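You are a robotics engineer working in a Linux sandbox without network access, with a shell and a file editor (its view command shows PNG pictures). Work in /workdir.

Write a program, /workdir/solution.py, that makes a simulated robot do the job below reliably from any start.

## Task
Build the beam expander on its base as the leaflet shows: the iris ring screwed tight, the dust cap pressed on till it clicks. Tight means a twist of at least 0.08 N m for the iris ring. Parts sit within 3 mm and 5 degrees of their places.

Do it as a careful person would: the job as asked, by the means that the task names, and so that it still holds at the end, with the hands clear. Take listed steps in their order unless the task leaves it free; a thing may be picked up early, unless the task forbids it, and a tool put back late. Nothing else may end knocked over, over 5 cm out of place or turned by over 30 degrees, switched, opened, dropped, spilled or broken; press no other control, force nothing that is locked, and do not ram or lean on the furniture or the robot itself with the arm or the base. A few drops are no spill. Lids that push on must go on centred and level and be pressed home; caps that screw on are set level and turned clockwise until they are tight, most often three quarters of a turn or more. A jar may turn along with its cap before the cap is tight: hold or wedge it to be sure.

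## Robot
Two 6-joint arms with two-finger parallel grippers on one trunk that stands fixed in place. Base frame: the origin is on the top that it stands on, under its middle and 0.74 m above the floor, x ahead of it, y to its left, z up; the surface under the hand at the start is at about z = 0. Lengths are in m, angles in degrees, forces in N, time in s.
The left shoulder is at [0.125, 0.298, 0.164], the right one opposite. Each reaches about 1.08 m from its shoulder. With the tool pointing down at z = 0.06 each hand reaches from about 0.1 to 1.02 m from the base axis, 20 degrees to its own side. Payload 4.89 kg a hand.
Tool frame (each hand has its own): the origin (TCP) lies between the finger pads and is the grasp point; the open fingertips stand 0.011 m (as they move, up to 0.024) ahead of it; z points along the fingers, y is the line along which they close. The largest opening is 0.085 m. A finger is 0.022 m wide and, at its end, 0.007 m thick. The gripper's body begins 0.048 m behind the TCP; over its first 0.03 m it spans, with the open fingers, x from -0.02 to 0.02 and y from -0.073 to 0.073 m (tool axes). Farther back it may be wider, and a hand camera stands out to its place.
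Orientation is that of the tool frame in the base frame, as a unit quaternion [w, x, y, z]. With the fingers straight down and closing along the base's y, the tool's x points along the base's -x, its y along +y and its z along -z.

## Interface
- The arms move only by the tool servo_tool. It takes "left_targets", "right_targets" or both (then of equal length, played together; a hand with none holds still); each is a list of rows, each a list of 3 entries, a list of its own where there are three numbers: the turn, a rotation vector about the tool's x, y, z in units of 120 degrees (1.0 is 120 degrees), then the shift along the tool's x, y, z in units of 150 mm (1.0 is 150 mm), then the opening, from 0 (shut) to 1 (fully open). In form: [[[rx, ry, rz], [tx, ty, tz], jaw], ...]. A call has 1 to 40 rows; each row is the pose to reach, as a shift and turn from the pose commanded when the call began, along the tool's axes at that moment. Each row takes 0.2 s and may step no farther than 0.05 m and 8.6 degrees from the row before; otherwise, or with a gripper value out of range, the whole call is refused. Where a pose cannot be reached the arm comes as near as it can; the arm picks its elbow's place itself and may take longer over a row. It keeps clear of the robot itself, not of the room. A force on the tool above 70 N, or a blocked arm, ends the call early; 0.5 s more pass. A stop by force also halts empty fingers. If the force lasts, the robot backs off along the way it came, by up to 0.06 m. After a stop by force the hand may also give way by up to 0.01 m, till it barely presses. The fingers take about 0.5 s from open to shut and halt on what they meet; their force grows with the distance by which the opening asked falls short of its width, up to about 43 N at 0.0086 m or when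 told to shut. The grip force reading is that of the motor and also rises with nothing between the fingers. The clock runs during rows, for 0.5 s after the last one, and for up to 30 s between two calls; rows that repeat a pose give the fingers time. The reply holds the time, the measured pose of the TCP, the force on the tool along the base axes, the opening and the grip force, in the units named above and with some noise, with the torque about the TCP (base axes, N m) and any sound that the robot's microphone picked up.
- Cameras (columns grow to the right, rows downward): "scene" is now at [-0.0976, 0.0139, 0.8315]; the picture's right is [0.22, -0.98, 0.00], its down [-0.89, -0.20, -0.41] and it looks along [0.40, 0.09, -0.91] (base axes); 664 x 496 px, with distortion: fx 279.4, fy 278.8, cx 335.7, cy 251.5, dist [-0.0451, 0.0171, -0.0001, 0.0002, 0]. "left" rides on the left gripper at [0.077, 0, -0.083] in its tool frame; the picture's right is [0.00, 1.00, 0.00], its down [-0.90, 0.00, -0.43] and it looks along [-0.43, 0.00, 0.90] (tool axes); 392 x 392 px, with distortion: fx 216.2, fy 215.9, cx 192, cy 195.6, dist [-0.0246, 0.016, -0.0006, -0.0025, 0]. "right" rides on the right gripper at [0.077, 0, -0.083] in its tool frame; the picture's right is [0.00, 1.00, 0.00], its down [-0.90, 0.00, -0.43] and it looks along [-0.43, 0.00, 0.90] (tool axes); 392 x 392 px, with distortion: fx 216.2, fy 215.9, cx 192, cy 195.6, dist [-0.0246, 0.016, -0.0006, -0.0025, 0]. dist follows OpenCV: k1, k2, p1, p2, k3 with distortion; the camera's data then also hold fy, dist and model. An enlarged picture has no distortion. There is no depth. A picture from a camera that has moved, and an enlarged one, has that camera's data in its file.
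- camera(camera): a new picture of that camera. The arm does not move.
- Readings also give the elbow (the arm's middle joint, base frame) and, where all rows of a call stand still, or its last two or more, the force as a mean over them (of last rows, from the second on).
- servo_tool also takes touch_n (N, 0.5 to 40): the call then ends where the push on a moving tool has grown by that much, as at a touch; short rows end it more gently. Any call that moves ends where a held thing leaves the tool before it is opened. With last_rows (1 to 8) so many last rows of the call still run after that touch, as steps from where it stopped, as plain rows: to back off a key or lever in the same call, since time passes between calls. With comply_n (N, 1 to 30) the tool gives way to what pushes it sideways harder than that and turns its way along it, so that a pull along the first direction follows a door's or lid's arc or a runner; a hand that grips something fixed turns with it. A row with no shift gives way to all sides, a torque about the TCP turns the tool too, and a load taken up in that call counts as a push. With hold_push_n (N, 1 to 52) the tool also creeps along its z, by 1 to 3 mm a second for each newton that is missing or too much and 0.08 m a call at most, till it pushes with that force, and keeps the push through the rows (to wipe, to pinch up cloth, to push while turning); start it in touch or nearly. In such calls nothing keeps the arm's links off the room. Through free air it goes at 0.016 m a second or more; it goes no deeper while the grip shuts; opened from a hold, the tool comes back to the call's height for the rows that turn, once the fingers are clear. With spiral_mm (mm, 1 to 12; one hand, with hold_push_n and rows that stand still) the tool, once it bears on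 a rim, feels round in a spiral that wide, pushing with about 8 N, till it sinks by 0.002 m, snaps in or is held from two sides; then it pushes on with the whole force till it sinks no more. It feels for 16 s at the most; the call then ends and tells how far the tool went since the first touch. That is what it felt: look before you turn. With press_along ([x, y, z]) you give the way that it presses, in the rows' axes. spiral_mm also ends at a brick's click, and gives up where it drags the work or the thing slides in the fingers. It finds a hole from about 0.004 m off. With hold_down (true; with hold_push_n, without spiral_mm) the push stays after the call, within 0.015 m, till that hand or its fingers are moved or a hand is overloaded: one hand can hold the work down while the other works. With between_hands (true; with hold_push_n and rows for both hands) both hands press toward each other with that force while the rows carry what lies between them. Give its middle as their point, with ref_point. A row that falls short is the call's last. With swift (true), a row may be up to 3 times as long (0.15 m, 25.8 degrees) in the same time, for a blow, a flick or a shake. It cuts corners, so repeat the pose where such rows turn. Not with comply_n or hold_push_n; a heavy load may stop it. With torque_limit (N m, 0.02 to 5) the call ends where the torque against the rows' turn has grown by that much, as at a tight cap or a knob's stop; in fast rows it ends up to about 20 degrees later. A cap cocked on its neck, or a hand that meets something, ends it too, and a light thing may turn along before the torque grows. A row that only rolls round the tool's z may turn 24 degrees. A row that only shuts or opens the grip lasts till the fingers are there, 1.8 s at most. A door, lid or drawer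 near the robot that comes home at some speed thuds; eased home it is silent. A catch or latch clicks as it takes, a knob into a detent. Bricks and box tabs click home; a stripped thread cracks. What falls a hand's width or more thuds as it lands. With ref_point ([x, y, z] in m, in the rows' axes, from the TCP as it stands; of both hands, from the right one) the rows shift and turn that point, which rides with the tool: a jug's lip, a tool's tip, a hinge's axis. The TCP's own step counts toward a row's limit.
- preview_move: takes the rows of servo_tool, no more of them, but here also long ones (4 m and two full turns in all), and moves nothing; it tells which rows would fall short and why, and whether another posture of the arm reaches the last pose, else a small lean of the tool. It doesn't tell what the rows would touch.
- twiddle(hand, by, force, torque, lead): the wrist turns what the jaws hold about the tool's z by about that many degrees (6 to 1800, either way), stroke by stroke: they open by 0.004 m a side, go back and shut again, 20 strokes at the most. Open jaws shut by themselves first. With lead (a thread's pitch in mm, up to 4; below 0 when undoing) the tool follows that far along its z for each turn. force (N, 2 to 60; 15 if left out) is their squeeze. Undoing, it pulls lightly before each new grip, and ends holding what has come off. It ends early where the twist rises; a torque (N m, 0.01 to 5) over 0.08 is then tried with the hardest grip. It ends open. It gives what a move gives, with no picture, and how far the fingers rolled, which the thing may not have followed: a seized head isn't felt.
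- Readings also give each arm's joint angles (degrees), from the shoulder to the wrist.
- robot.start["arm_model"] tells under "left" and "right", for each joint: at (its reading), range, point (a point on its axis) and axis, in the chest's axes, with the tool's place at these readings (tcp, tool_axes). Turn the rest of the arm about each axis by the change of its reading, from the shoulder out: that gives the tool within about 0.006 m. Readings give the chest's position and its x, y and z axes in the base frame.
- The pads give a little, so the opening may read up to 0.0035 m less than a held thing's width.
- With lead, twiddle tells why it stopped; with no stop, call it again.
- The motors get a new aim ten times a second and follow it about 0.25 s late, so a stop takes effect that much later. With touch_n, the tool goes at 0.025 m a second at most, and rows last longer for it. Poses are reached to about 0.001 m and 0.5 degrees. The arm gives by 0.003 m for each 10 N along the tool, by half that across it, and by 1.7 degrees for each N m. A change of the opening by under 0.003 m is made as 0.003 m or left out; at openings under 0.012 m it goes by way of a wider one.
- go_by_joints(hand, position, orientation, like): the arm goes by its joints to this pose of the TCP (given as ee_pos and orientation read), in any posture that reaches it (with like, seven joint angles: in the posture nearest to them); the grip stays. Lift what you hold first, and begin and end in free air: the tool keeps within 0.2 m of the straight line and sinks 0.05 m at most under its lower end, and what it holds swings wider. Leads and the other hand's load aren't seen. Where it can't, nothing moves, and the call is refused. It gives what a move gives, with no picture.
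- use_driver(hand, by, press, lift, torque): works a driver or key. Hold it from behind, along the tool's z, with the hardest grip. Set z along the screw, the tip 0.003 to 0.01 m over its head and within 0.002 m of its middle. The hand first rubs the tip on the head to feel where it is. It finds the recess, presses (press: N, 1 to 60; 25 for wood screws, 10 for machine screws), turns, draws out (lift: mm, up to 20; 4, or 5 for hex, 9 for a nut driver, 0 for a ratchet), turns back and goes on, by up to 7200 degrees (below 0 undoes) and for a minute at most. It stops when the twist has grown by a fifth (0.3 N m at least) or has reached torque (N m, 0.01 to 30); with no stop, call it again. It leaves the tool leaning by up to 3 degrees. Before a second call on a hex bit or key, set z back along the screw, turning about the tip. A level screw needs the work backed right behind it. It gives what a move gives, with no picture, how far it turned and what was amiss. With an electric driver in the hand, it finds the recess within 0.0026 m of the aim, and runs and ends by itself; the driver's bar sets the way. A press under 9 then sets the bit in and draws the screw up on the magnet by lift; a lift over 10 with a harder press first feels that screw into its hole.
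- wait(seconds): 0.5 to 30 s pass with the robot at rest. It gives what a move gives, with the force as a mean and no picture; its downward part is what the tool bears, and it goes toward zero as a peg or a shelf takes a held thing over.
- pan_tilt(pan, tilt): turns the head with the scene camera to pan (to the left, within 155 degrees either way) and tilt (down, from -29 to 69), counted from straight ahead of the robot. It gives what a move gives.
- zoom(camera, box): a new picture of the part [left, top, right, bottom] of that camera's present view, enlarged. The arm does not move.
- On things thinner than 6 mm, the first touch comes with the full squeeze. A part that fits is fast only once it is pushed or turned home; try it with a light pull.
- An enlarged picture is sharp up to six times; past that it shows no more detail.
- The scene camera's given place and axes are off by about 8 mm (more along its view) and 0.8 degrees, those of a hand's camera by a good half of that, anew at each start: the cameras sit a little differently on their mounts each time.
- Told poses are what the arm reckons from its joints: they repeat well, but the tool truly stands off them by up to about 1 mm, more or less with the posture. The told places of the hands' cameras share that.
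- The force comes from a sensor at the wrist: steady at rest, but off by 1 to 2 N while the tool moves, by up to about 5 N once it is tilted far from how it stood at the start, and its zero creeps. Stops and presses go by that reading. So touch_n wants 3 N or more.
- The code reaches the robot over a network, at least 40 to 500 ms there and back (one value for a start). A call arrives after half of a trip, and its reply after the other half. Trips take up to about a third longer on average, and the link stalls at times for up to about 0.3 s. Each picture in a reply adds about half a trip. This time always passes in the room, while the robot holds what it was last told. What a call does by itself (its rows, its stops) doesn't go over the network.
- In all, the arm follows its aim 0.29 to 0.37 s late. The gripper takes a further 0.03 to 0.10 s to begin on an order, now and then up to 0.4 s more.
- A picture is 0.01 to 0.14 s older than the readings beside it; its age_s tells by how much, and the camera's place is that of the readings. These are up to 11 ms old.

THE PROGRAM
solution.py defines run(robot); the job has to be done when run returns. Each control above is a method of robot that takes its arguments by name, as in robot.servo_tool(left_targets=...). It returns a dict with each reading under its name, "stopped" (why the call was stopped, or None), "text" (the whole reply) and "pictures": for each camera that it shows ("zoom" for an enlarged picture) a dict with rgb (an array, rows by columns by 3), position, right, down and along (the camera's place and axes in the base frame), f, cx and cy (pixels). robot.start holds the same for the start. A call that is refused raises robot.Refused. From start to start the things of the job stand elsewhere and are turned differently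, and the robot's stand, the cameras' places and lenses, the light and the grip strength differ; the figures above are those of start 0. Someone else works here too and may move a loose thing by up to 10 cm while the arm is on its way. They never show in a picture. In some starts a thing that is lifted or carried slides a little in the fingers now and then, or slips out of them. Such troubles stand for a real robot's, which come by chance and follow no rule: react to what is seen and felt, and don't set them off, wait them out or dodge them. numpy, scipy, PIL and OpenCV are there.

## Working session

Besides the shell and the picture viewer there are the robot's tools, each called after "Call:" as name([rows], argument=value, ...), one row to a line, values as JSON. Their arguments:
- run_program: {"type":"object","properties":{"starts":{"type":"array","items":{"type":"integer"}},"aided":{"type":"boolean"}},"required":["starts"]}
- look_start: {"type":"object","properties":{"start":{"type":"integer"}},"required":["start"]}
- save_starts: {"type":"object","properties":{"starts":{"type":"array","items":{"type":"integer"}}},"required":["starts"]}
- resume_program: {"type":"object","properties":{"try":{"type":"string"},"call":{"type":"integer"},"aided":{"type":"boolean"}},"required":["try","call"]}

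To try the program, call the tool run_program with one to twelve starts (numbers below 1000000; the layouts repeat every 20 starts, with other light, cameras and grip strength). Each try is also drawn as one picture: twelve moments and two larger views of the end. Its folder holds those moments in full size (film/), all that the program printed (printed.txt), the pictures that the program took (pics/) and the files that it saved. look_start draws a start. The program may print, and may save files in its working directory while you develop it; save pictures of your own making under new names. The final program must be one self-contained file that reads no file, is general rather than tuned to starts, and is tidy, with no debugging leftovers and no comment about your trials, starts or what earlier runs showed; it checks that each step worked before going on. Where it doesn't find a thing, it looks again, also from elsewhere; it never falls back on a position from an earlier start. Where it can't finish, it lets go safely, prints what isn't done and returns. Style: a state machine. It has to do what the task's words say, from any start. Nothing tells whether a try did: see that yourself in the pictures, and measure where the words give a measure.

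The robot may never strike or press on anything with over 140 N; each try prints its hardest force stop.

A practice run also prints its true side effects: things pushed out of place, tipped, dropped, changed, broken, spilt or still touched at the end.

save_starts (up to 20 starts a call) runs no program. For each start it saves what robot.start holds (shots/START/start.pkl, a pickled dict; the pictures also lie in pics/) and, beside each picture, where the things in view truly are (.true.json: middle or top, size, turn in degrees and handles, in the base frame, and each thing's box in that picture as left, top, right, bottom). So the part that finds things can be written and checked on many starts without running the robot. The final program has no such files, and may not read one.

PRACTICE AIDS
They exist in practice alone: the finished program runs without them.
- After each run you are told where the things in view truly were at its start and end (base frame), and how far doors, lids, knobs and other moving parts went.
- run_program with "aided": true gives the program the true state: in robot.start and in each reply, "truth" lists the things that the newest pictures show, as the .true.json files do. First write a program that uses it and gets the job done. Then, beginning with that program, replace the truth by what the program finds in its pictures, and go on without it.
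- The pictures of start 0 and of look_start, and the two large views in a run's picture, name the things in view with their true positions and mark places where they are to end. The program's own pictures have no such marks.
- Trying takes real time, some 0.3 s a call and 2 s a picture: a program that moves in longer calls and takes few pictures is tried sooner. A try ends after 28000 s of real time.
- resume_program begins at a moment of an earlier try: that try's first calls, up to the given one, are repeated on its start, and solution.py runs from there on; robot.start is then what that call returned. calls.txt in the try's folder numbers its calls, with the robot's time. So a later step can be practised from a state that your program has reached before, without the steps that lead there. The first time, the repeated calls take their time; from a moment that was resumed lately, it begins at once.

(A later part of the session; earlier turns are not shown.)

```bash
cd /workdir/dev; cat p40_arm.py p50_bench.py
```

```text
# ---------------------------------------------------------------- arms

FULL_OPENING = 85.0
SHOULDER_HEIGHT, UPPER_ARM, FOREARM, WRIST_OFFSET, WRIST_LINK, HAND_LENGTH = 164, 425, 392, 134, 100, 242
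NEAREST_REACH, ARM_SPANS, ROLL_LIMIT = 268, (160, 795), 166
PARK_HEIGHT = 430.0


class Trouble(Exception):
    """A step did not work out; the state machine decides what to try next."""


class Dropped(Trouble):
    """The part has left the fingers."""


class Unseen(Trouble):
    """A picture does not show what it should."""


def hand_spheres(opening):
    """The gripper and its camera as spheres (x, y, z, radius) in the tool's frame."""
    half, tip = opening / 2, fingertip(opening)
    side = [(6, half + 4, tip - 6, 6), (-6, half + 4, tip - 6, 6), (0, half + 6, tip - 22, 12),
            (0, half + 17, tip - 48, 17), (0, half / 2 + 42, -48, 17), (0, 58, -70, 18), (0, 22, -85, 25)]
    middle = [(0, 0, -72, 26), (0, 0, -115, 42), (0, 0, -160, 44), (0, 0, -200, 44), (-40, 0, -103, 26),
              (79, 0, -100, 27), (52, 0, -112, 14)]
    return np.array(side + [(x, -y, z, r) for x, y, z, r in side] + middle, float)


class Hand:
    """One arm with its gripper and camera."""

    def __init__(self, robot, side):
        self.robot, self.side = robot, side
        self.inward = 1 if side == "right" else -1
        self.foot = 1000 * np.array([*robot.start["arm_model"][side]["point"][0][:2], 0])
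        self.mount = CAMERA_MOUNT
        self.rest = self._high_pose(-self.inward * 145, 540)
        self.calibrated = self.parked = self.clicked = False
        self.load = None          # the part in the fingers, posed in the tool's frame
        self.asked_opening = FULL_OPENING
        self._read(robot.start)
        self.aim = self.pose

    # Readings

    def _read(self, reply):
        w, x, y, z = reply[self.side + "_orientation"]
        self.pose = frame(1000 * np.array(reply[self.side + "_ee_pos"]), Rotation.from_quat([x, y, z, w]).as_matrix())
        self.opening = 1000 * reply[self.side + "_width"]
        self.force = np.array(reply[self.side + "_wrist_force"])
        self.moment = np.array(reply[self.side + "_moment"])
        self.stopped, self.text = reply["stopped"], reply["text"]
        self.clicked |= any(line.startswith("heard") and ("snap" in line or "click" in line)
                            for line in self.text.splitlines())

    def wait(self, seconds=0.5):
        self._read(self.robot.wait(seconds=seconds))

    def look(self, point, radius):
        """An enlarged picture of what lies within radius of a point."""
        lens = self.robot.start["pictures"][self.side]
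        q = apply(inverse(self.pose @ self.mount), point)
        size = np.array(lens["rgb"].shape[1::-1])
        half = np.clip(lens["f"] * radius * np.linalg.norm(q) / q[2] ** 2, size.min() / 12, size.min() / 2)
        middle = np.clip([lens["cx"], lens["cy"]] + lens["f"] * q[:2] / q[2], half, size - half)
        box = [int(v) for v in np.r_[middle - half, middle + half]]
        picture = self.robot.zoom(camera=self.side, box=box)["pictures"]["zoom"]
        tool = frame(self.pose[:3, 3], camera_pose(picture)[:3, :3] @ CAMERA_MOUNT[:3, :3].T)
        return View(picture, tool @ self.mount, tool)

    def screens(self, with_load=False):
        """What of the hand may hide things from its camera."""
        load = [(self.load.kind.shape, self.pose @ self.load.pose)] if with_load and self.load else []
        return [(fingers(self.opening), self.pose)] + load

    # Kinematics

    def posture(self, T):
        """The arm's joints (shoulder, elbow, three of the wrist), its heading and the last joint's angle."""
        wrist = T[:3, 3] - HAND_LENGTH * T[:3, 2]
        out = (wrist - self.foot) * [1, 1, 0]
        reach = max(np.linalg.norm(out), WRIST_OFFSET + 1)
        bearing = heading(out) - self.inward * np.degrees(np.arcsin(WRIST_OFFSET / reach))
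        ahead, left = rot(Z, bearing)[:, :2].T
        link = unit(np.cross(T[:3, 2], left))
        bend = wrist - WRIST_LINK * link
        first = bend - self.inward * WRIST_OFFSET * left
        shoulder = self.foot + SHOULDER_HEIGHT * Z
        span = np.clip(np.linalg.norm(first - shoulder), 100, UPPER_ARM + FOREARM - 1)
        along = (UPPER_ARM ** 2 - FOREARM ** 2 + span ** 2) / (2 * span)
        line = unit(first - shoulder)
        elbow = shoulder + along * line + np.sqrt(max(UPPER_ARM ** 2 - along ** 2, 0)) * np.cross(line, left)
        roll = np.degrees(np.arctan2(T[:3, 1] @ link, -T[:3, 0] @ link))
        return (shoulder + self.inward * WRIST_OFFSET * left, elbow, first, bend, wrist), bearing, roll

    def reaches(self, T):
        (shoulder, _, first, bend, wrist), _, roll = self.posture(T)
        nearest = NEAREST_REACH - np.clip(wrist[2] - HAND_LENGTH - 60, 0, 120) / 4
        return (np.linalg.norm((wrist - self.foot)[:2]) > nearest and bend[2] > 65 and abs(roll) < ROLL_LIMIT
                and ARM_SPANS[0] < np.linalg.norm(first - shoulder) < ARM_SPANS[1])

    def strain(self, T):
        """How awkward a pose is: near the end of the last joint's range, or of the arm's reach."""
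        (shoulder, _, first, _, _), _, roll = self.posture(T)
        return abs(roll) / 60 + max(np.linalg.norm(first - shoulder) - 700, 0) / 20

    def raised(self, T, height):
        """The pose taken up to a height, and as far towards the arm's foot as it must be to stay in reach."""
        out = unit((T[:3, 3] - HAND_LENGTH * T[:3, 2] - self.foot) * [1, 1, 0])
        poses = [shifted(T, (height - T[2, 3]) * Z - back * out) for back in range(0, 200, 15)]
        return next(filter(self.reaches, poses), poses[0])

    def spheres(self, T, opening):
        """The hand and the arm as spheres in the base frame."""
        (shoulder, elbow, first, bend, wrist), _, _ = self.posture(T)
        own = hand_spheres(opening)
        offset = shoulder - self.foot - SHOULDER_HEIGHT * Z
        links = [(wrist, bend, 3, 52), (bend, first, 4, 52), (first, elbow, 8, 48),
                 (elbow + offset, (elbow + offset + shoulder) / 2, 4, 62)]
        return np.vstack([np.c_[apply(T, own[:, :3]), own[:, 3]]]
                         + [np.c_[np.linspace(a, b, count), np.full(count, r)] for a, b, count, r in links])

    def path(self, A, B, step=40.0, turn=7.5, round_foot=False):
        """Poses from A to B, straight or round the arm's foot, turning the way that the last joint allows."""
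        (_, from_bearing, from_roll), (_, to_bearing, to_roll) = self.posture(A), self.posture(B)
        swing = wrap(to_bearing) - wrap(from_bearing)
        spin = wrap(tool_yaw(B) - tool_yaw(A) - swing + to_roll - from_roll) + swing - to_roll + from_roll
        rest = rotvec(A[:3, :3].T @ rot(Z, -spin) @ B[:3, :3])
        a, b = A[:3, 3] - self.foot, B[:3, 3] - self.foot
        arc = wrap(heading(b) - heading(a) - swing) + swing if round_foot else 0.0
        b = rot(Z, -arc) @ b
        length = np.linalg.norm(b - a) + abs(np.radians(arc)) * max(np.linalg.norm(a[:2]), np.linalg.norm(b[:2]))
        count = int(np.ceil(max(length / step, (abs(spin) + np.linalg.norm(rest)) / turn, 1)))
        shares = np.arange(1, count + 1) / count
        if count > 2 and step > 10:
            speeds = np.r_[0.3, 0.7, np.ones(count - 2), 0.7, 0.3]
            shares = np.cumsum(speeds) / speeds.sum()
        return [frame(self.foot + rot(Z, s * arc) @ (a + s * (b - a)), rot(Z, s * spin) @ A[:3, :3] @ rot(rest, s))
                for s in shares]

    # Motion

    def _rows(self, poses):
        steps = [inverse(self.aim) @ T for T in poses]
        jaw = float(np.clip(self.asked_opening / FULL_OPENING, 0, 1))
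        return {self.side + "_targets": [[(rotvec(S[:3, :3]) / 120).tolist(), (S[:3, 3] / 150).tolist(), jaw]
                                         for S in steps]}

    def play(self, poses, **options):
        """Run through the poses.  Returns False if a touch or a twist ended the move early."""
        while poses:
            turned = [np.linalg.norm(rotvec(self.aim[:3, :3].T @ T[:3, :3])) > 165 for T in poses[:40]]
            count = turned.index(True) if any(turned) else len(turned)
            self._read(self.robot.servo_tool(**self._rows(poses[:count]), **options))
            if self.load and self.opening < self.asked_opening + 1.2:
                self.aim, lost, self.load = self.pose, self.load, None
                raise Dropped(f"the {lost.kind.name} slipped out of the fingers")
            if self.stopped:
                self.aim = self.pose
                return False
            goal, poses = poses[count - 1], poses[count:]
            self._track(goal, options)
        return True

    def _track(self, goal, options):
        """The rows count from the commanded pose, which is not told: follow it through the readings' scatter."""
        gap = inverse(goal) @ self.pose
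        if "hold_push_n" in options or np.linalg.norm(gap[:3, 3]) > 3 or "out of reach" in self.text:
            self.aim = self.pose
        elif "touch_n" in options:
            self.aim = goal
        else:
            self.aim = nudged(goal, np.clip(np.r_[gap[:3, 3], rotvec(gap[:3, :3])], -1, 1) * np.repeat([0.3, 0.1], 3))

    def follow(self, legs, step):
        """Move freely along (goal, whether round the foot) legs and come to rest at the last goal."""
        poses, start = [], self.aim
        for goal, round_foot in legs:
            poses += self.path(start, goal, step, round_foot=round_foot)
            start = goal
        self.parked = False
        if not self.play(poses + [goal]):
            raise Trouble(f"the {self.side} arm was stopped: {self.stopped}")
        gap = inverse(goal) @ self.pose
        if np.linalg.norm(gap[:3, 3]) > 5 or np.linalg.norm(rotvec(gap[:3, :3])) > 3:
            raise Trouble(f"the {self.side} arm fell short of its goal")

    def go(self, goal, step=40.0):
        self.follow([(goal, False)], step)

    def feel(self, *legs, force=5.0):
        """Move along (goal, mm a row) legs till the push has grown by force.  Returns True if it did."""
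        poses, start = [], self.aim
        for goal, step in legs:
            poses += self.path(start, goal, step)
            start = goal
        return not self.play(poses, touch_n=force)

    def set_opening(self, opening):
        self.asked_opening = opening
        self.play([self.aim] * 2)

    def grip(self, part):
        """Shut on a part and take it as the load; the pads bring its axis into their middle plane."""
        width = part.kind.shape.width
        self.set_opening(width - 4.5)
        if not -2.5 < self.opening - width < 1.5:
            self.set_opening(width + 10)
            raise Trouble(f"the fingers did not get the {part.kind.name}")
        held = Part(part.kind, inverse(self.pose) @ part.pose)
        axis, middle = held.pose[:3, 2], held.middle()
        held.pose = shifted(turned(held.pose, turn_onto(axis, axis * [1, 0, 1]), middle), -middle[1] * Y)
        self.load, self.clicked = held, False

    def release(self, gap=8.0):
        opening, self.load = self.load.kind.shape.width + gap, None
        self.set_opening(opening)

    def tighten(self, torque, lead):
        """Turn what lies between the fingers clockwise.  Returns True if the twist rose to the torque."""
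        self.load = None
        self._read(self.robot.twiddle(hand=self.side, by=1440, force=15, torque=torque, lead=lead))
        self.aim, self.asked_opening = self.pose, self.opening
        return "torque asked" in (self.stopped or "")

    def push(self, force):
        self.play([self.aim] * 10, hold_push_n=force)

    def back_off(self, height):
        """Go straight up from a contact, in which the arm has given way by an unknown amount."""
        self.play(self.path(self.aim, shifted(self.aim, height * Z), 8) + [shifted(self.aim, height * Z)])
        self.aim = self.pose

    def _high_pose(self, bearing, reach=400):
        return pointing_down(self.foot + rot(Z, bearing) @ (reach * X) + PARK_HEIGHT * Z, bearing)

    def park(self):
        """Swing the arm back over its own side, out of the other arm's way and of the head camera's view."""
        if not self.parked:
            front = self._high_pose(np.clip(heading(self.aim[:3, 3] - self.foot), -50, 50))
            up = self.raised(self.aim, max(self.aim[2, 3], 330))
            behind = self._high_pose(-self.inward * 130)
            self.follow([(up, False), (front, False), (behind, True), (self.rest, False)], 44)
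            self.parked = True

    def unpark(self):
        if self.parked:
            self.follow([(self._high_pose(-self.inward * 130), False), (self._high_pose(self.inward * 35), True)], 44)


# ---------------------------------------------------------------- the bench

MAST = [(0, 0, 52, 65), *[(x, 0, 36, 112) for x in (48, 0, -48, -96)],
        *[(-0.23 * (z - 140), 0, 24, z) for z in range(160, 900, 40)]]
HEAD_AREA = np.array([-40, -640]), np.array([790, 640])
SEARCH_RANGE = 135
LIKELY_PART = 0.35


class Bench:
    """What stands on the table.  Obstacles are posts: (x, y, radius, top)."""

    def __init__(self, robot):
        self.robot = robot
        self.hands = [Hand(robot, "right"), Hand(robot, "left")]
        self.base = self.stand = None
        self.built = []                # posed in the base's own frame
        self.loose, self.leaflet, self.surroundings = [], [], []
        self.head_error = np.zeros(3)
        self.spoilt = []               # tool poses that have led to trouble

    def tower(self, *more):
        """The base with what has been built on it, in the base's own frame."""
        return Assembly([(BASE.shape, np.eye(4))] + [(part.kind.shape, part.pose) for part in (*self.built, *more)])

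    def missing(self):
        """How many parts of each kind are neither built in nor known to lie somewhere."""
        return Counter(kind for kind, _ in STEPS) - Counter(part.kind for part in self.built + self.loose)

    def floor(self, point):
        """The height of what a part over this point lies on."""
        if np.linalg.norm(point[:2] - self.base[:2, 3]) < 55:
            return 12.0
        on_stand = self.stand and np.all(abs(apply(inverse(self.stand.pose), point)[:2]) < (68, 18))
        return 26.0 if on_stand else 0.0

    # Finding things

    def head_plan(self):
        """The table as the head camera sees it, joined from enlarged pictures."""
        self.robot.pan_tilt(pan=0, tilt=62)
        lens = self.robot.camera(camera="scene")["pictures"]["scene"]
        whole = View(lens, camera_pose(lens))
        corners = whole.project(np.array([[a[0], b[1], 0] for a in HEAD_AREA for b in HEAD_AREA]))
        first, size = np.maximum(corners.min(0), 0), whole.size / 5
        last = np.minimum(corners.max(0), whole.size) - size
        columns, rows = (np.linspace(a, b, 1 + int(np.ceil((b - a) / (n - 6)))) for a, b, n in zip(first, last, size))
        boxes = [[int(k) for k in (u, v, u + size[0], v + size[1])] for u in columns for v in rows]
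        tiles = [self.robot.zoom(camera="scene", box=box)["pictures"]["zoom"] for box in boxes]
        return Plan([View(tile, shifted(camera_pose(tile), self.head_error)) for tile in tiles], *HEAD_AREA)

    def hand_plan(self, hand, point):
        """The table round a point, as a hand's camera sees it from above."""
        view = hand.look(point, 1.2 * SEARCH_RANGE)
        plan = Plan([view], point[:2] - SEARCH_RANGE, point[:2] + SEARCH_RANGE)
        plan.exclude(self.leaflet)
        return plan

    def survey(self):
        """Find the leaflet, the base, the rod stand and the loose parts with the head camera."""
        for hand in self.hands:
            hand.park()
        plan = self.head_plan()
        self.leaflet, self.surroundings = plan.leaflet(), plan.surroundings()
        plan.exclude(self.leaflet)
        self._find_base(plan)
        hidden, self.loose = [part for part in self.loose if not plan.shows(part.middle())], []
        self.gather(plan)
        self.loose += [part for part in hidden if self.missing()[part.kind] and self._vacant(part)]

    def _find_base(self, plan):
        yaws = np.arange(-42, 45, 6) + (0 if self.base is None else yaw_of(self.base))
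        fits = [locate(plan, self.tower(), [upright(T[:3, 3], yaw) for yaw in yaws], 8, (4, 4, 0, 0, 0, 5))
                for T in plan.spot(BASE, UPRIGHT, 2)]
        fit = max(fits, key=lambda fit: fit.score, default=Fit(None))
        if self.base is None:
            if fit.score < GOOD_FIT:
                raise Trouble("the base is not in view")
            green = cv2.blur(plan.masks["green"].astype(np.float32), (13, 13))
            self.base = max((fit.pose @ upright((0, 0, 0), turn) for turn in (0, 90, 180, 270)),
                            key=lambda T: plan.sample(green, plan.project(apply(T, [FIBRE_TIP]))))
        elif fit.score > GOOD_FIT and apart(fit.pose, self.base) > 8:
            self.base = fit.pose

    def _find_rods(self, plan):
        """Find the rod stand and the rods that stand in it."""
        worth, stand = max(plan.recognise(STAND, [UPRIGHT]), key=lambda entry: entry[0], default=(0, None))
        if worth > LIKELY_PART:
            self.stand, self.loose = stand, [part for part in self.loose if not part.is_standing_rod()]
        for at in STAND_HOLES * bool(self.stand):
            rod = Part(ROD, self.stand.pose @ upright((*at, 4)))
            screens = [(STAND.shape, self.stand.pose), (self.tower(), self.base)]
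            if self.missing()[ROD] and self._vacant(rod):
                if refine([plan], ROD.shape, rod.pose, (2, 2, 0, 2, 2, 0), screens, pivot=10).score > GOOD_FIT:
                    self.loose.append(rod)

    def gather(self, plan):
        """Take the missing parts that a plan shows in among the loose ones."""
        plan.exclude([(*self.base[:2, 3], 29, self.tower().height)])
        if self.missing()[ROD]:
            self._find_rods(plan)
        plan.exclude([post for part in self._standing_about() for post in part.posts()])
        found = [entry for kind in self.missing()
                 for entry in plan.recognise(kind, [LYING] if kind is ROD else [UPRIGHT, LYING], self.floor)]
        for worth, part in sorted(found, key=lambda entry: -entry[0]):
            if worth > LIKELY_PART and self.missing()[part.kind] and self._vacant(part):
                self.loose.append(part)

    def _vacant(self, part):
        return all(np.linalg.norm(part.middle() - other.middle()) > 20 for other in self.loose)

    def _standing_about(self):
        return self.loose + [self.stand] * bool(self.stand)

    def correct_head(self, error):
        """Move all that the head camera has seen by the error that a hand's camera has found."""
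        self.head_error = self.head_error + error
        for posts in (self.leaflet, self.surroundings):
            posts[:] = [np.add(post, [*error[:2], 0, 0]) for post in posts]
        for part in self._standing_about():
            part.pose = shifted(part.pose, error)

    # Keeping clear

    def posts(self, but=None):
        """All obstacles but one part, or but the base with what is on it."""
        posts = [*MAST, *self.leaflet, *self.surroundings] + [(*hand.foot[:2], 85, 240) for hand in self.hands]
        posts += [post for part in self._standing_about() if part is not but for post in part.posts()]
        if but is not BASE:
            posts += [(*apply(self.base, x * X)[:2], radius, top) for x, radius, top in BASE_POSTS]
            posts += [post for part in self.built for post in Part(part.kind, self.base @ part.pose).posts()]
        return np.array(posts, float)

    def room(self, hand, poses, opening, posts, load=None):
        """The least gap between the arm (with a load) at these poses and the posts or the other, parked arm."""
        spheres = [hand.spheres(T, opening) for T in poses]
        spheres = np.vstack(spheres + [Part(load.kind, T @ load.pose).spine() for T in poses if load])
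        aside = np.linalg.norm(spheres[:, None, :2] - posts[:, :2], axis=2) - posts[:, 2]
        above = spheres[:, 2:3] - posts[:, 3]
        gaps = np.where((aside > 0) & (above > 0), np.hypot(aside, above), np.maximum(aside, above)).min(1)
        other = next(other for other in self.hands if other is not hand)
        theirs = other.spheres(other.rest, FULL_OPENING)
        between = (np.linalg.norm(spheres[:, None, :3] - theirs[:, :3], axis=2) - theirs[:, 3]).min(1) - 15
        return (np.minimum(gaps, between) - spheres[:, 3]).min()

    def best(self, hand, options, opening, but=None, enough=16.0):
        """Of several options (each a list of tool poses) the roomiest and handiest one, with its rating."""
        rated, posts = [(-np.inf, None)], self.posts(but)
        for poses in options:
            if all(hand.reaches(T) for T in poses):
                room = self.room(hand, poses, opening, posts)
                strain = max(hand.strain(T) for T in poses)
                spoilt = sum(apart(T, poses[0]) < 30 and np.linalg.norm(rotvec(T[:3, :3].T @ poses[0][:3, :3])) < 20
                             for T in self.spoilt)
                if room > 1:
                    rated.append((min(room, enough) - strain - 8 * spoilt, poses))
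        return max(rated, key=lambda entry: entry[0])

    def best_hand(self, options, opening=FULL_OPENING):
        """The hand that does best at one of these tool poses, and the pose; or None twice."""
        rated = [(*self.best(hand, [[T] for T in options], opening), hand) for hand in self.hands]
        _, poses, hand = max(rated, key=lambda entry: entry[0] - 4 * entry[2].parked)
        return (hand, poses[0]) if poses else (None, None)

    def use(self, hand):
        """Only one arm is over the table at a time."""
        for other in self.hands:
            if other is not hand:
                other.park()
        hand.unpark()

    def travel(self, hand, goal, margin=14.0):
        """Go up, across and down to the goal, by the lowest way that is clear."""
        start, load, posts, ways = hand.aim, hand.load, self.posts(), []
        lowest = 185.0
        if load:
            lowest = 45 + max(T[2, 3] - Part(load.kind, T @ load.pose).heights()[0] for T in (start, goal))
        margin = min(margin, self.room(hand, [start, goal], hand.asked_opening, posts, load) - 1)
        for height in np.arange(max(goal[2, 3], lowest), 490, 20):
            up, over = hand.raised(start, max(height, start[2, 3])), hand.raised(goal, height)
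            for round_foot in (False, True):
                across = hand.path(up, over, 25, 12, round_foot)
                if all(hand.reaches(T) for T in across[1:]):
                    poses = hand.path(start, up, 25) + across + hand.path(over, goal, 25)
                    ways.append((min(self.room(hand, poses, hand.asked_opening, posts, load), margin), up, over, round_foot))
            if any(way[0] == margin for way in ways):
                break
        room, up, over, round_foot = max(ways, key=lambda way: way[0], default=(-np.inf, None, None, None))
        if room < min(margin, 2):
            raise Trouble(f"the {hand.side} arm has no clear way")
        legs = [(T, T is over and round_foot) for T, before in ((up, start), (over, up), (goal, over))
                if T is goal or not np.allclose(T, before, atol=1e-3)]
        hand.follow(legs, step=30 if load else 42)
```

```bash
cd /workdir/dev; cat p60_calib.py p70_handling.py
```

```text
# ---------------------------------------------------------------- hand camera calibration

# Where the top of the base is put in the tool's frame, the tool's turn and its tilt.
CALIBRATION_VIEWS = [((40, 0, 130), 0, 0), ((0, 0, 60), 0, 0), ((70, 0, 70), 0, 0), ((30, 60, 90), 0, 0),
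                     ((30, -60, 90), 0, 0), ((20, 0, 60), -80, 0), ((0, 0, 60), -40, 30), ((30, 0, 70), 0, -12),
                     ((0, 0, 60), 40, 30), ((20, 0, 60), 80, 0), ((50, 0, 60), 160, 0), ((50, 0, 60), -160, 0)]


def adjust_mount(sightings, base):
    """The base's pose and the camera's mount that best explain edges seen from several tool poses."""
    def unpack(x):
        return upright(base[:3, 3] + x[:3], yaw_of(base) + x[3]), nudged(CAMERA_MOUNT, x[4:])

    def misfit(x):
        pose, mount = unpack(x)
        terms = [x[4:] / np.repeat([6, 1], 3), [pose[2, 3] / 0.5]]
        for edges, pixels, normals, weights in sightings:
            edges.view.camera = edges.view.tool @ mount
            off = ((edges.pixels(pose) - pixels) * normals).sum(1) / edges.view.scale(base[:3, 3]) / 0.15
            terms.append(np.sign(off) * np.sqrt(2 * (np.hypot(1, off) - 1) * weights * 3 / len(off)))
        return np.concatenate(terms)

    return unpack(least_squares(misfit, np.zeros(10)).x)


def calibrate(bench, hand):
    """Find how the hand's camera sits on its mount, and with that where the base stands."""
    shape, sightings = BASE.shape, []
    hand.asked_opening = FULL_OPENING

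    def viewpoints(yaw):
        top = apply(bench.base, shape.height * Z)
        poses = [facing(top, spot, yaw + turn, tilt) for spot, turn, tilt in CALIBRATION_VIEWS]
        return [T if hand.reaches(T) and bench.room(hand, [T], FULL_OPENING, bench.posts()) > 15 else None for T in poses]

    natural = heading(bench.base[:3, 3] - hand.foot)
    yaw = max(natural + np.array([0, -30, 30, -60, 60, -90, 90, -120, 120]),
              key=lambda yaw: sum(T is not None for T in viewpoints(yaw)[:10]))
    for index in range(len(CALIBRATION_VIEWS)):
        T = viewpoints(yaw)[index]
        if T is None or len(sightings) == 10:
            continue
        bench.travel(hand, T)
        view = hand.look(apply(bench.base, 48 * Z), 38 if sightings else 60)
        turns = (0,) if sightings else (-6, 0, 6)
        guesses = [bench.base @ upright((0, 0, 0), turn) for turn in turns]
        fit = locate(view, shape, guesses, 12 if sightings else 30, (6, 6, 8, 1, 1, 4), hand.screens())
        fit = refine([view], shape, fit.pose, (6, 6, 8, 1, 1, 4), hand.screens())
        if fit.score < GOOD_FIT:
            continue
        edges = visible_edges(view, shape, fit.pose, hand.screens())
        offsets, weights, normals = edges.find(fit.pose, 1.2)
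        sightings.append((edges, edges.pixels(fit.pose) + offsets[:, None] * normals, normals, weights))
        bench.base, hand.mount = adjust_mount(sightings, upright(fit.pose[:3, 3] * [1, 1, 0], yaw_of(fit.pose)))
    if len(sightings) < 6:
        raise Trouble(f"the {hand.side} camera saw the base too seldom")
    hand.calibrated = True


# ---------------------------------------------------------------- planning how to move a part

FINGER_GAP = 10.0                               # how much wider than a part the fingers open to take it
SHIFTING_TILTS = (0, 20, -20, 35, -35, 55)
TURNING_TILTS = ((-35, 55), (55, -35))          # at the pick and at the put-down: a quarter turn


@dataclass
class Move:
    """A way to take a part, and either seat it or put it down again handier."""
    hand: Hand
    part: Part
    grasp: np.ndarray
    viewpoint: np.ndarray
    last_tilt: float
    seating: bool


def corner_drop(tilt):
    """How far a tilted fingertip's corner lies under its middle."""
    return 11 * abs(np.sin(np.radians(tilt)))


def grasps(part, tilt, last_tilt, seating):
    """The tool poses that take a part with one tilt, such that it can be let go with another."""
    kind, pitch, turn = part.kind, part.pitch(), np.sign(last_tilt - tilt)
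    axis = heading(part.pose[:3, 2])
    if pitch == LYING:
        yaws = [axis + 90 + 90 * turn] if turn and kind in ONE_WAY else [axis, axis + 180]
        low = 0.8 if kind is ROD else 2 if turn else max(2, kind.shape.width / 2 - 12)
        aside, half = 0.0, kind.shape.height / 2
    else:
        yaws = yaw_of(part.pose) + np.arange(0, 360, 90 if kind.square else 15)
        low = kind.low if seating else 2
        aside, half = (3 if kind.square else -8) * np.sin(np.radians(tilt)), kind.shape.width / 2
    if turn:
        aside = turn * (half - (58 if kind is ROD else 2) - corner_drop(last_tilt))
    tips = np.r_[part.middle()[:2], part.heights()[0] + low + corner_drop(tilt)]
    return [facing(tips + rot(Z, yaw) @ (aside * X), fingertip(kind.shape.width) * Z, yaw, tilt) for yaw in yaws]


def viewpoint(part, grasp):
    """A pose over a grasp from which the camera looks down on the part."""
    over = shifted(grasp, 65 * Z)
    gap = (part.middle() - (over @ CAMERA_MOUNT)[:3, 3]) * [0.6, 0.6, 0]
    return shifted(over, unit(gap) * min(np.linalg.norm(gap), 45))


def squared_up(kind, pose):
    """The same pose of a held part, counted with its y along the fingers' closing line."""
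    if kind not in ONE_WAY and pose[2, 2] > 0.2:
        pose = kind.reversed(pose)
    spin = heading(pose[:3, :3].T @ Y) - 90
    return pose @ upright((0, 0, 0), 90 * round(spin / 90) if kind.square else spin)


def seatings(bench, kind, seat, held):
    """For each way round: the tool's pose with the part seated, above the tower, and beside that to look."""
    caged = kind is not ROD and any(part.kind is ROD and part.heights()[1] > seat[2] for part in bench.built)
    rise = max(bench.tower().height - seat[2], kind.entry) + (22 if kind is ROD else 10)
    options = []
    for turn in range(0, 360, 90 if caged else 15):
        seated = bench.base @ upright(seat, turn) @ inverse(held)
        back = unit(-seated[:3, 0] * [1, 1, 0]) * (1 if tool_tilt(seated) < 20 else -1.6)
        over = shifted(seated, rise * Z)
        options.append([seated, over, shifted(over, (kind.radius + 22) * back)])
    return options


def best_seating(bench, hand, kind, seat, held):
    return bench.best(hand, seatings(bench, kind, seat, held), kind.shape.width + 8, None if kind is ROD else BASE)


def ways_to_take(part):
    """Tilt at the pick, tilt at the end, whether it ends on the seat, and what speaks against it."""
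    kind, pitch = part.kind, part.pitch()
    shifts = [(tilt, tilt, False, 8 + abs(tilt) / 15) for tilt in SHIFTING_TILTS]
    if pitch == UPRIGHT:
        return [(tilt, tilt, True, tilt / 15) for tilt in kind.tilts] + shifts * (kind is not ROD)
    turns = [(-35, 55, True, 0)] if kind is ROD else [(*tilts, False, 0) for tilts in TURNING_TILTS]
    return turns + shifts


def plan_move(bench, kind, seat):
    """The best way to get a loose part of this kind nearer to its seat, or None."""
    rated = [(-np.inf, None)]
    for part in (part for part in bench.loose if part.kind is kind):
        for tilt, last_tilt, seating, cost in ways_to_take(part):
            for hand in bench.hands:
                options = [[G, viewpoint(part, G), hand.raised(G, 220)]
                           for G in grasps(part, tilt, last_tilt, seating) if hand.reaches(G)]
                rating, poses = bench.best(hand, options, kind.shape.width + FINGER_GAP, part)
                if poses and seating:
                    held = squared_up(kind, inverse(poses[0]) @ part.pose)
                    rating = min(rating, best_seating(bench, hand, kind, seat, held)[0] + 4)
                if np.isfinite(rating):
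                    rated.append((rating - cost - 3 * hand.parked, Move(hand, part, *poses[:2], last_tilt, seating)))
    return max(rated, key=lambda entry: entry[0])[1]


def settled(part, at, floor=0.0):
    """The pose that a part, held about level, takes when put down over a point."""
    axis = part.pose[:3, 2]
    level = unit(axis * ([1, 1, 0] if part.pitch() == LYING else [0, 0, 1]))
    flat = Part(part.kind, turned(part.pose, turn_onto(axis, level), part.middle()))
    return shifted(flat.pose, np.r_[at - flat.middle()[:2], floor - flat.heights()[0]])


def putting_down(bench, hand, tilt):
    """The tool's pose for putting its load on a roomy spot that both arms reach well."""
    load, posts = hand.load, bench.posts()
    spots = np.mgrid[180:460:15, -240:241:15].reshape(2, -1).T
    room = (np.linalg.norm(spots[:, None] - posts[:, :2], axis=2) - posts[:, 2] - np.minimum(posts[:, 3], 150) / 3).min(1)
    reach = np.min([np.linalg.norm(spots - other.foot[:2], axis=1) for other in bench.hands], 0)
    worth = np.minimum(room, 70) - np.linalg.norm(spots - hand.pose[:2, 3], axis=1) / 30 - np.maximum(380 - reach, 0)
    options = []
    for at in spots[np.argsort(-worth)[:30:6]]:
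        for yaw in range(0, 360, 20):
            pose = settled(Part(load.kind, pointing_down((0, 0, 0), yaw, tilt) @ load.pose), at)
            options.append([shifted(pose @ inverse(load.pose), z * Z) for z in (0, 40)])
    options = [poses for poses in options
               if bench.room(hand, poses[:1], load.kind.shape.width, posts, load) > 5] or options
    return bench.best(hand, options, load.kind.shape.width + FINGER_GAP, enough=35)[1]


# ---------------------------------------------------------------- measuring with a hand's camera

def look_at(hand, part, margin):
    """A view of a part, or of the head of a standing rod, and the shape that is to be seen in it."""
    shape = part.kind.shape
    if part.is_standing_rod():
        return hand.look(apply(part.pose, 118 * Z), 8 + margin), ROD_HEAD
    return hand.look(part.middle(), np.hypot(part.kind.radius, shape.height / 2) + margin), shape


def find_close_up(hand, part):
    """Fit a part near where it is thought to be.  One that has fallen may lie the other way round."""
    (view, shape), kind = look_at(hand, part, 16), part.kind
    turns = (-4, 0, 4) if kind.square or part.pitch() == LYING else (0,)
    fits = [locate(view, shape, [turned(pose, rot(Z, turn), part.middle()) for turn in turns], 14,
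                   (5, 5, 0.5, 0, 0, 3), hand.screens(), pivot=kind.shape.height / 2)
            for pose in [part.pose, kind.reversed(part.pose)][:1 + (kind in ONE_WAY)]]
    return fits[-1] if fits[-1].score > fits[0].score + 0.08 else fits[0]


def measure_load(hand):
    """Find how the part sits in the fingers: the grip turns it a little, and it may have slid down."""
    kind, screens = hand.load.kind, hand.screens()
    standing_rod = Part(kind, hand.pose @ hand.load.pose).is_standing_rod()
    held = squared_up(kind, hand.load.pose)
    view, shape = look_at(hand, Part(kind, shifted(hand.pose @ held, -5 * Z)), 10)
    prior = view.tool @ held
    guesses = [shifted(prior, -slide * Z) for slide in np.arange(-3, 30 if standing_rod else 12, 1.5)]
    grip = np.clip(apply(inverse(held), 10 * Z)[2], 0, kind.shape.height)
    spread = (0.2, 1, 10, 0, 0, 0) if standing_rod else (0.5, 1, 5, 2, 4, 2)
    fit = locate(view, shape, guesses, 1.0, spread, screens, pivot=grip, prior=prior, yaw=tool_yaw(view.tool))
    if fit.score < GOOD_FIT:
        raise Unseen(f"the {kind.name} is not seen in the fingers")
    hand.load.pose = inverse(view.tool) @ (swung_to_foot(hand, fit.pose) if standing_rod else fit.pose)


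def swung_to_foot(hand, pose):
    """A held rod's pose, turned about its head so that it ends at the first rim that shows along its shaft."""
    foot, head = pose[:3, 3], apply(pose, ROD.shape.height * Z)
    view = hand.look(foot, 15)
    near = unit((view.camera[:3, 3] - foot) * [1, 1, 0])
    rim = np.array([rot(Z, turn) @ near for turn in range(-60, 61, 10)])
    feet = foot + np.outer(np.arange(-8, 8, 0.1), near)
    inner, outer = (view.sample(LIFTED_SHADOWS[view.rgb], view.project(feet[:, None] + radius * rim + 0.9 * Z)).mean(1)
                    for radius in (2.7, 3.3))
    steps = ndimage.gaussian_filter1d(np.linalg.norm(outer - inner, axis=1), 1)
    peaks = find_peaks(steps, prominence=max(6, steps.max() / 5))[0]
    return turned(pose, turn_onto(pose[:3, 2], head - feet[peaks[0]]), head) if len(peaks) else pose


def measure_tower(bench, hand, height, *more):
    """Find the base again from the edges of what stands on it, round about this height."""
    view, tower, screens = hand.look(apply(bench.base, height * Z), 36), bench.tower(*more), hand.screens(True)
    fit = refine([view], tower, bench.base, (3, 3, 0.3, 0, 0, 2), screens, height)
    if fit.score < CLEAR_FIT:
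        guesses = [bench.base @ upright((0, 0, 0), turn) for turn in (-4, 0, 4)]
        fit = locate(view, tower, guesses, 12, (3, 3, 0.3, 0, 0, 2), screens, pivot=height)
    if fit.score < GOOD_FIT:
        raise Unseen("the base is not where it was")
    bench.base = fit.pose
    return view


def tower_views(bench):
    """Tool poses from which the camera looks down into the tower."""
    top = apply(bench.base, max(bench.tower().height + 20, 151) * Z)
    return [facing(top, spot, yaw_of(bench.base) + turn, tilt)
            for spot, tilt in (((48, 0, 45), 0), ((10, 0, 70), 25)) for turn in range(0, 360, 45)]


def search_views(point):
    """Tool poses from which the camera sees the table round a point, clear of the fingers."""
    spot = apply(CAMERA_MOUNT, (0, -90, 320))
    return [facing(point, spot, yaw, tilt) for tilt in (40, 20) for yaw in range(0, 360, 30)]


def is_seated(bench, hand, part, proud=0.0):
    """Whether the picture shows a part, posed in the base's frame, at that place or up to proud above it."""
    kind, top = part.kind, part.kind.shape.height * Z
    if kind is ROD:
        view = look_at(hand, Part(ROD, bench.base @ part.pose), 10)[0]
    else:
        view = measure_tower(bench, hand, part.heights()[1] - 5, part)
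    seat, screens = bench.base @ part.pose, [*hand.screens(), (bench.tower(), bench.base)]
    level = max((refine([view], kind.shape, shifted(seat, z * Z), (0.4, 0.4, 0.5, 0, 0, 1), screens)
                 for z in {0.0, proud}), key=lambda fit: fit.score)
    free = refine([view], kind.shape, level.pose, (1, 1, 3, 4, 4, 2), screens)
    pose = free.pose if free.score > level.score + 0.05 else level.pose
    off = apply(pose, top) - apply(seat, top)
    off[2] -= np.clip(off[2], 0, proud)
    return level.score > SEATED_FIT and lean_of(pose) < 4 and np.linalg.norm(off) < 1.8
```

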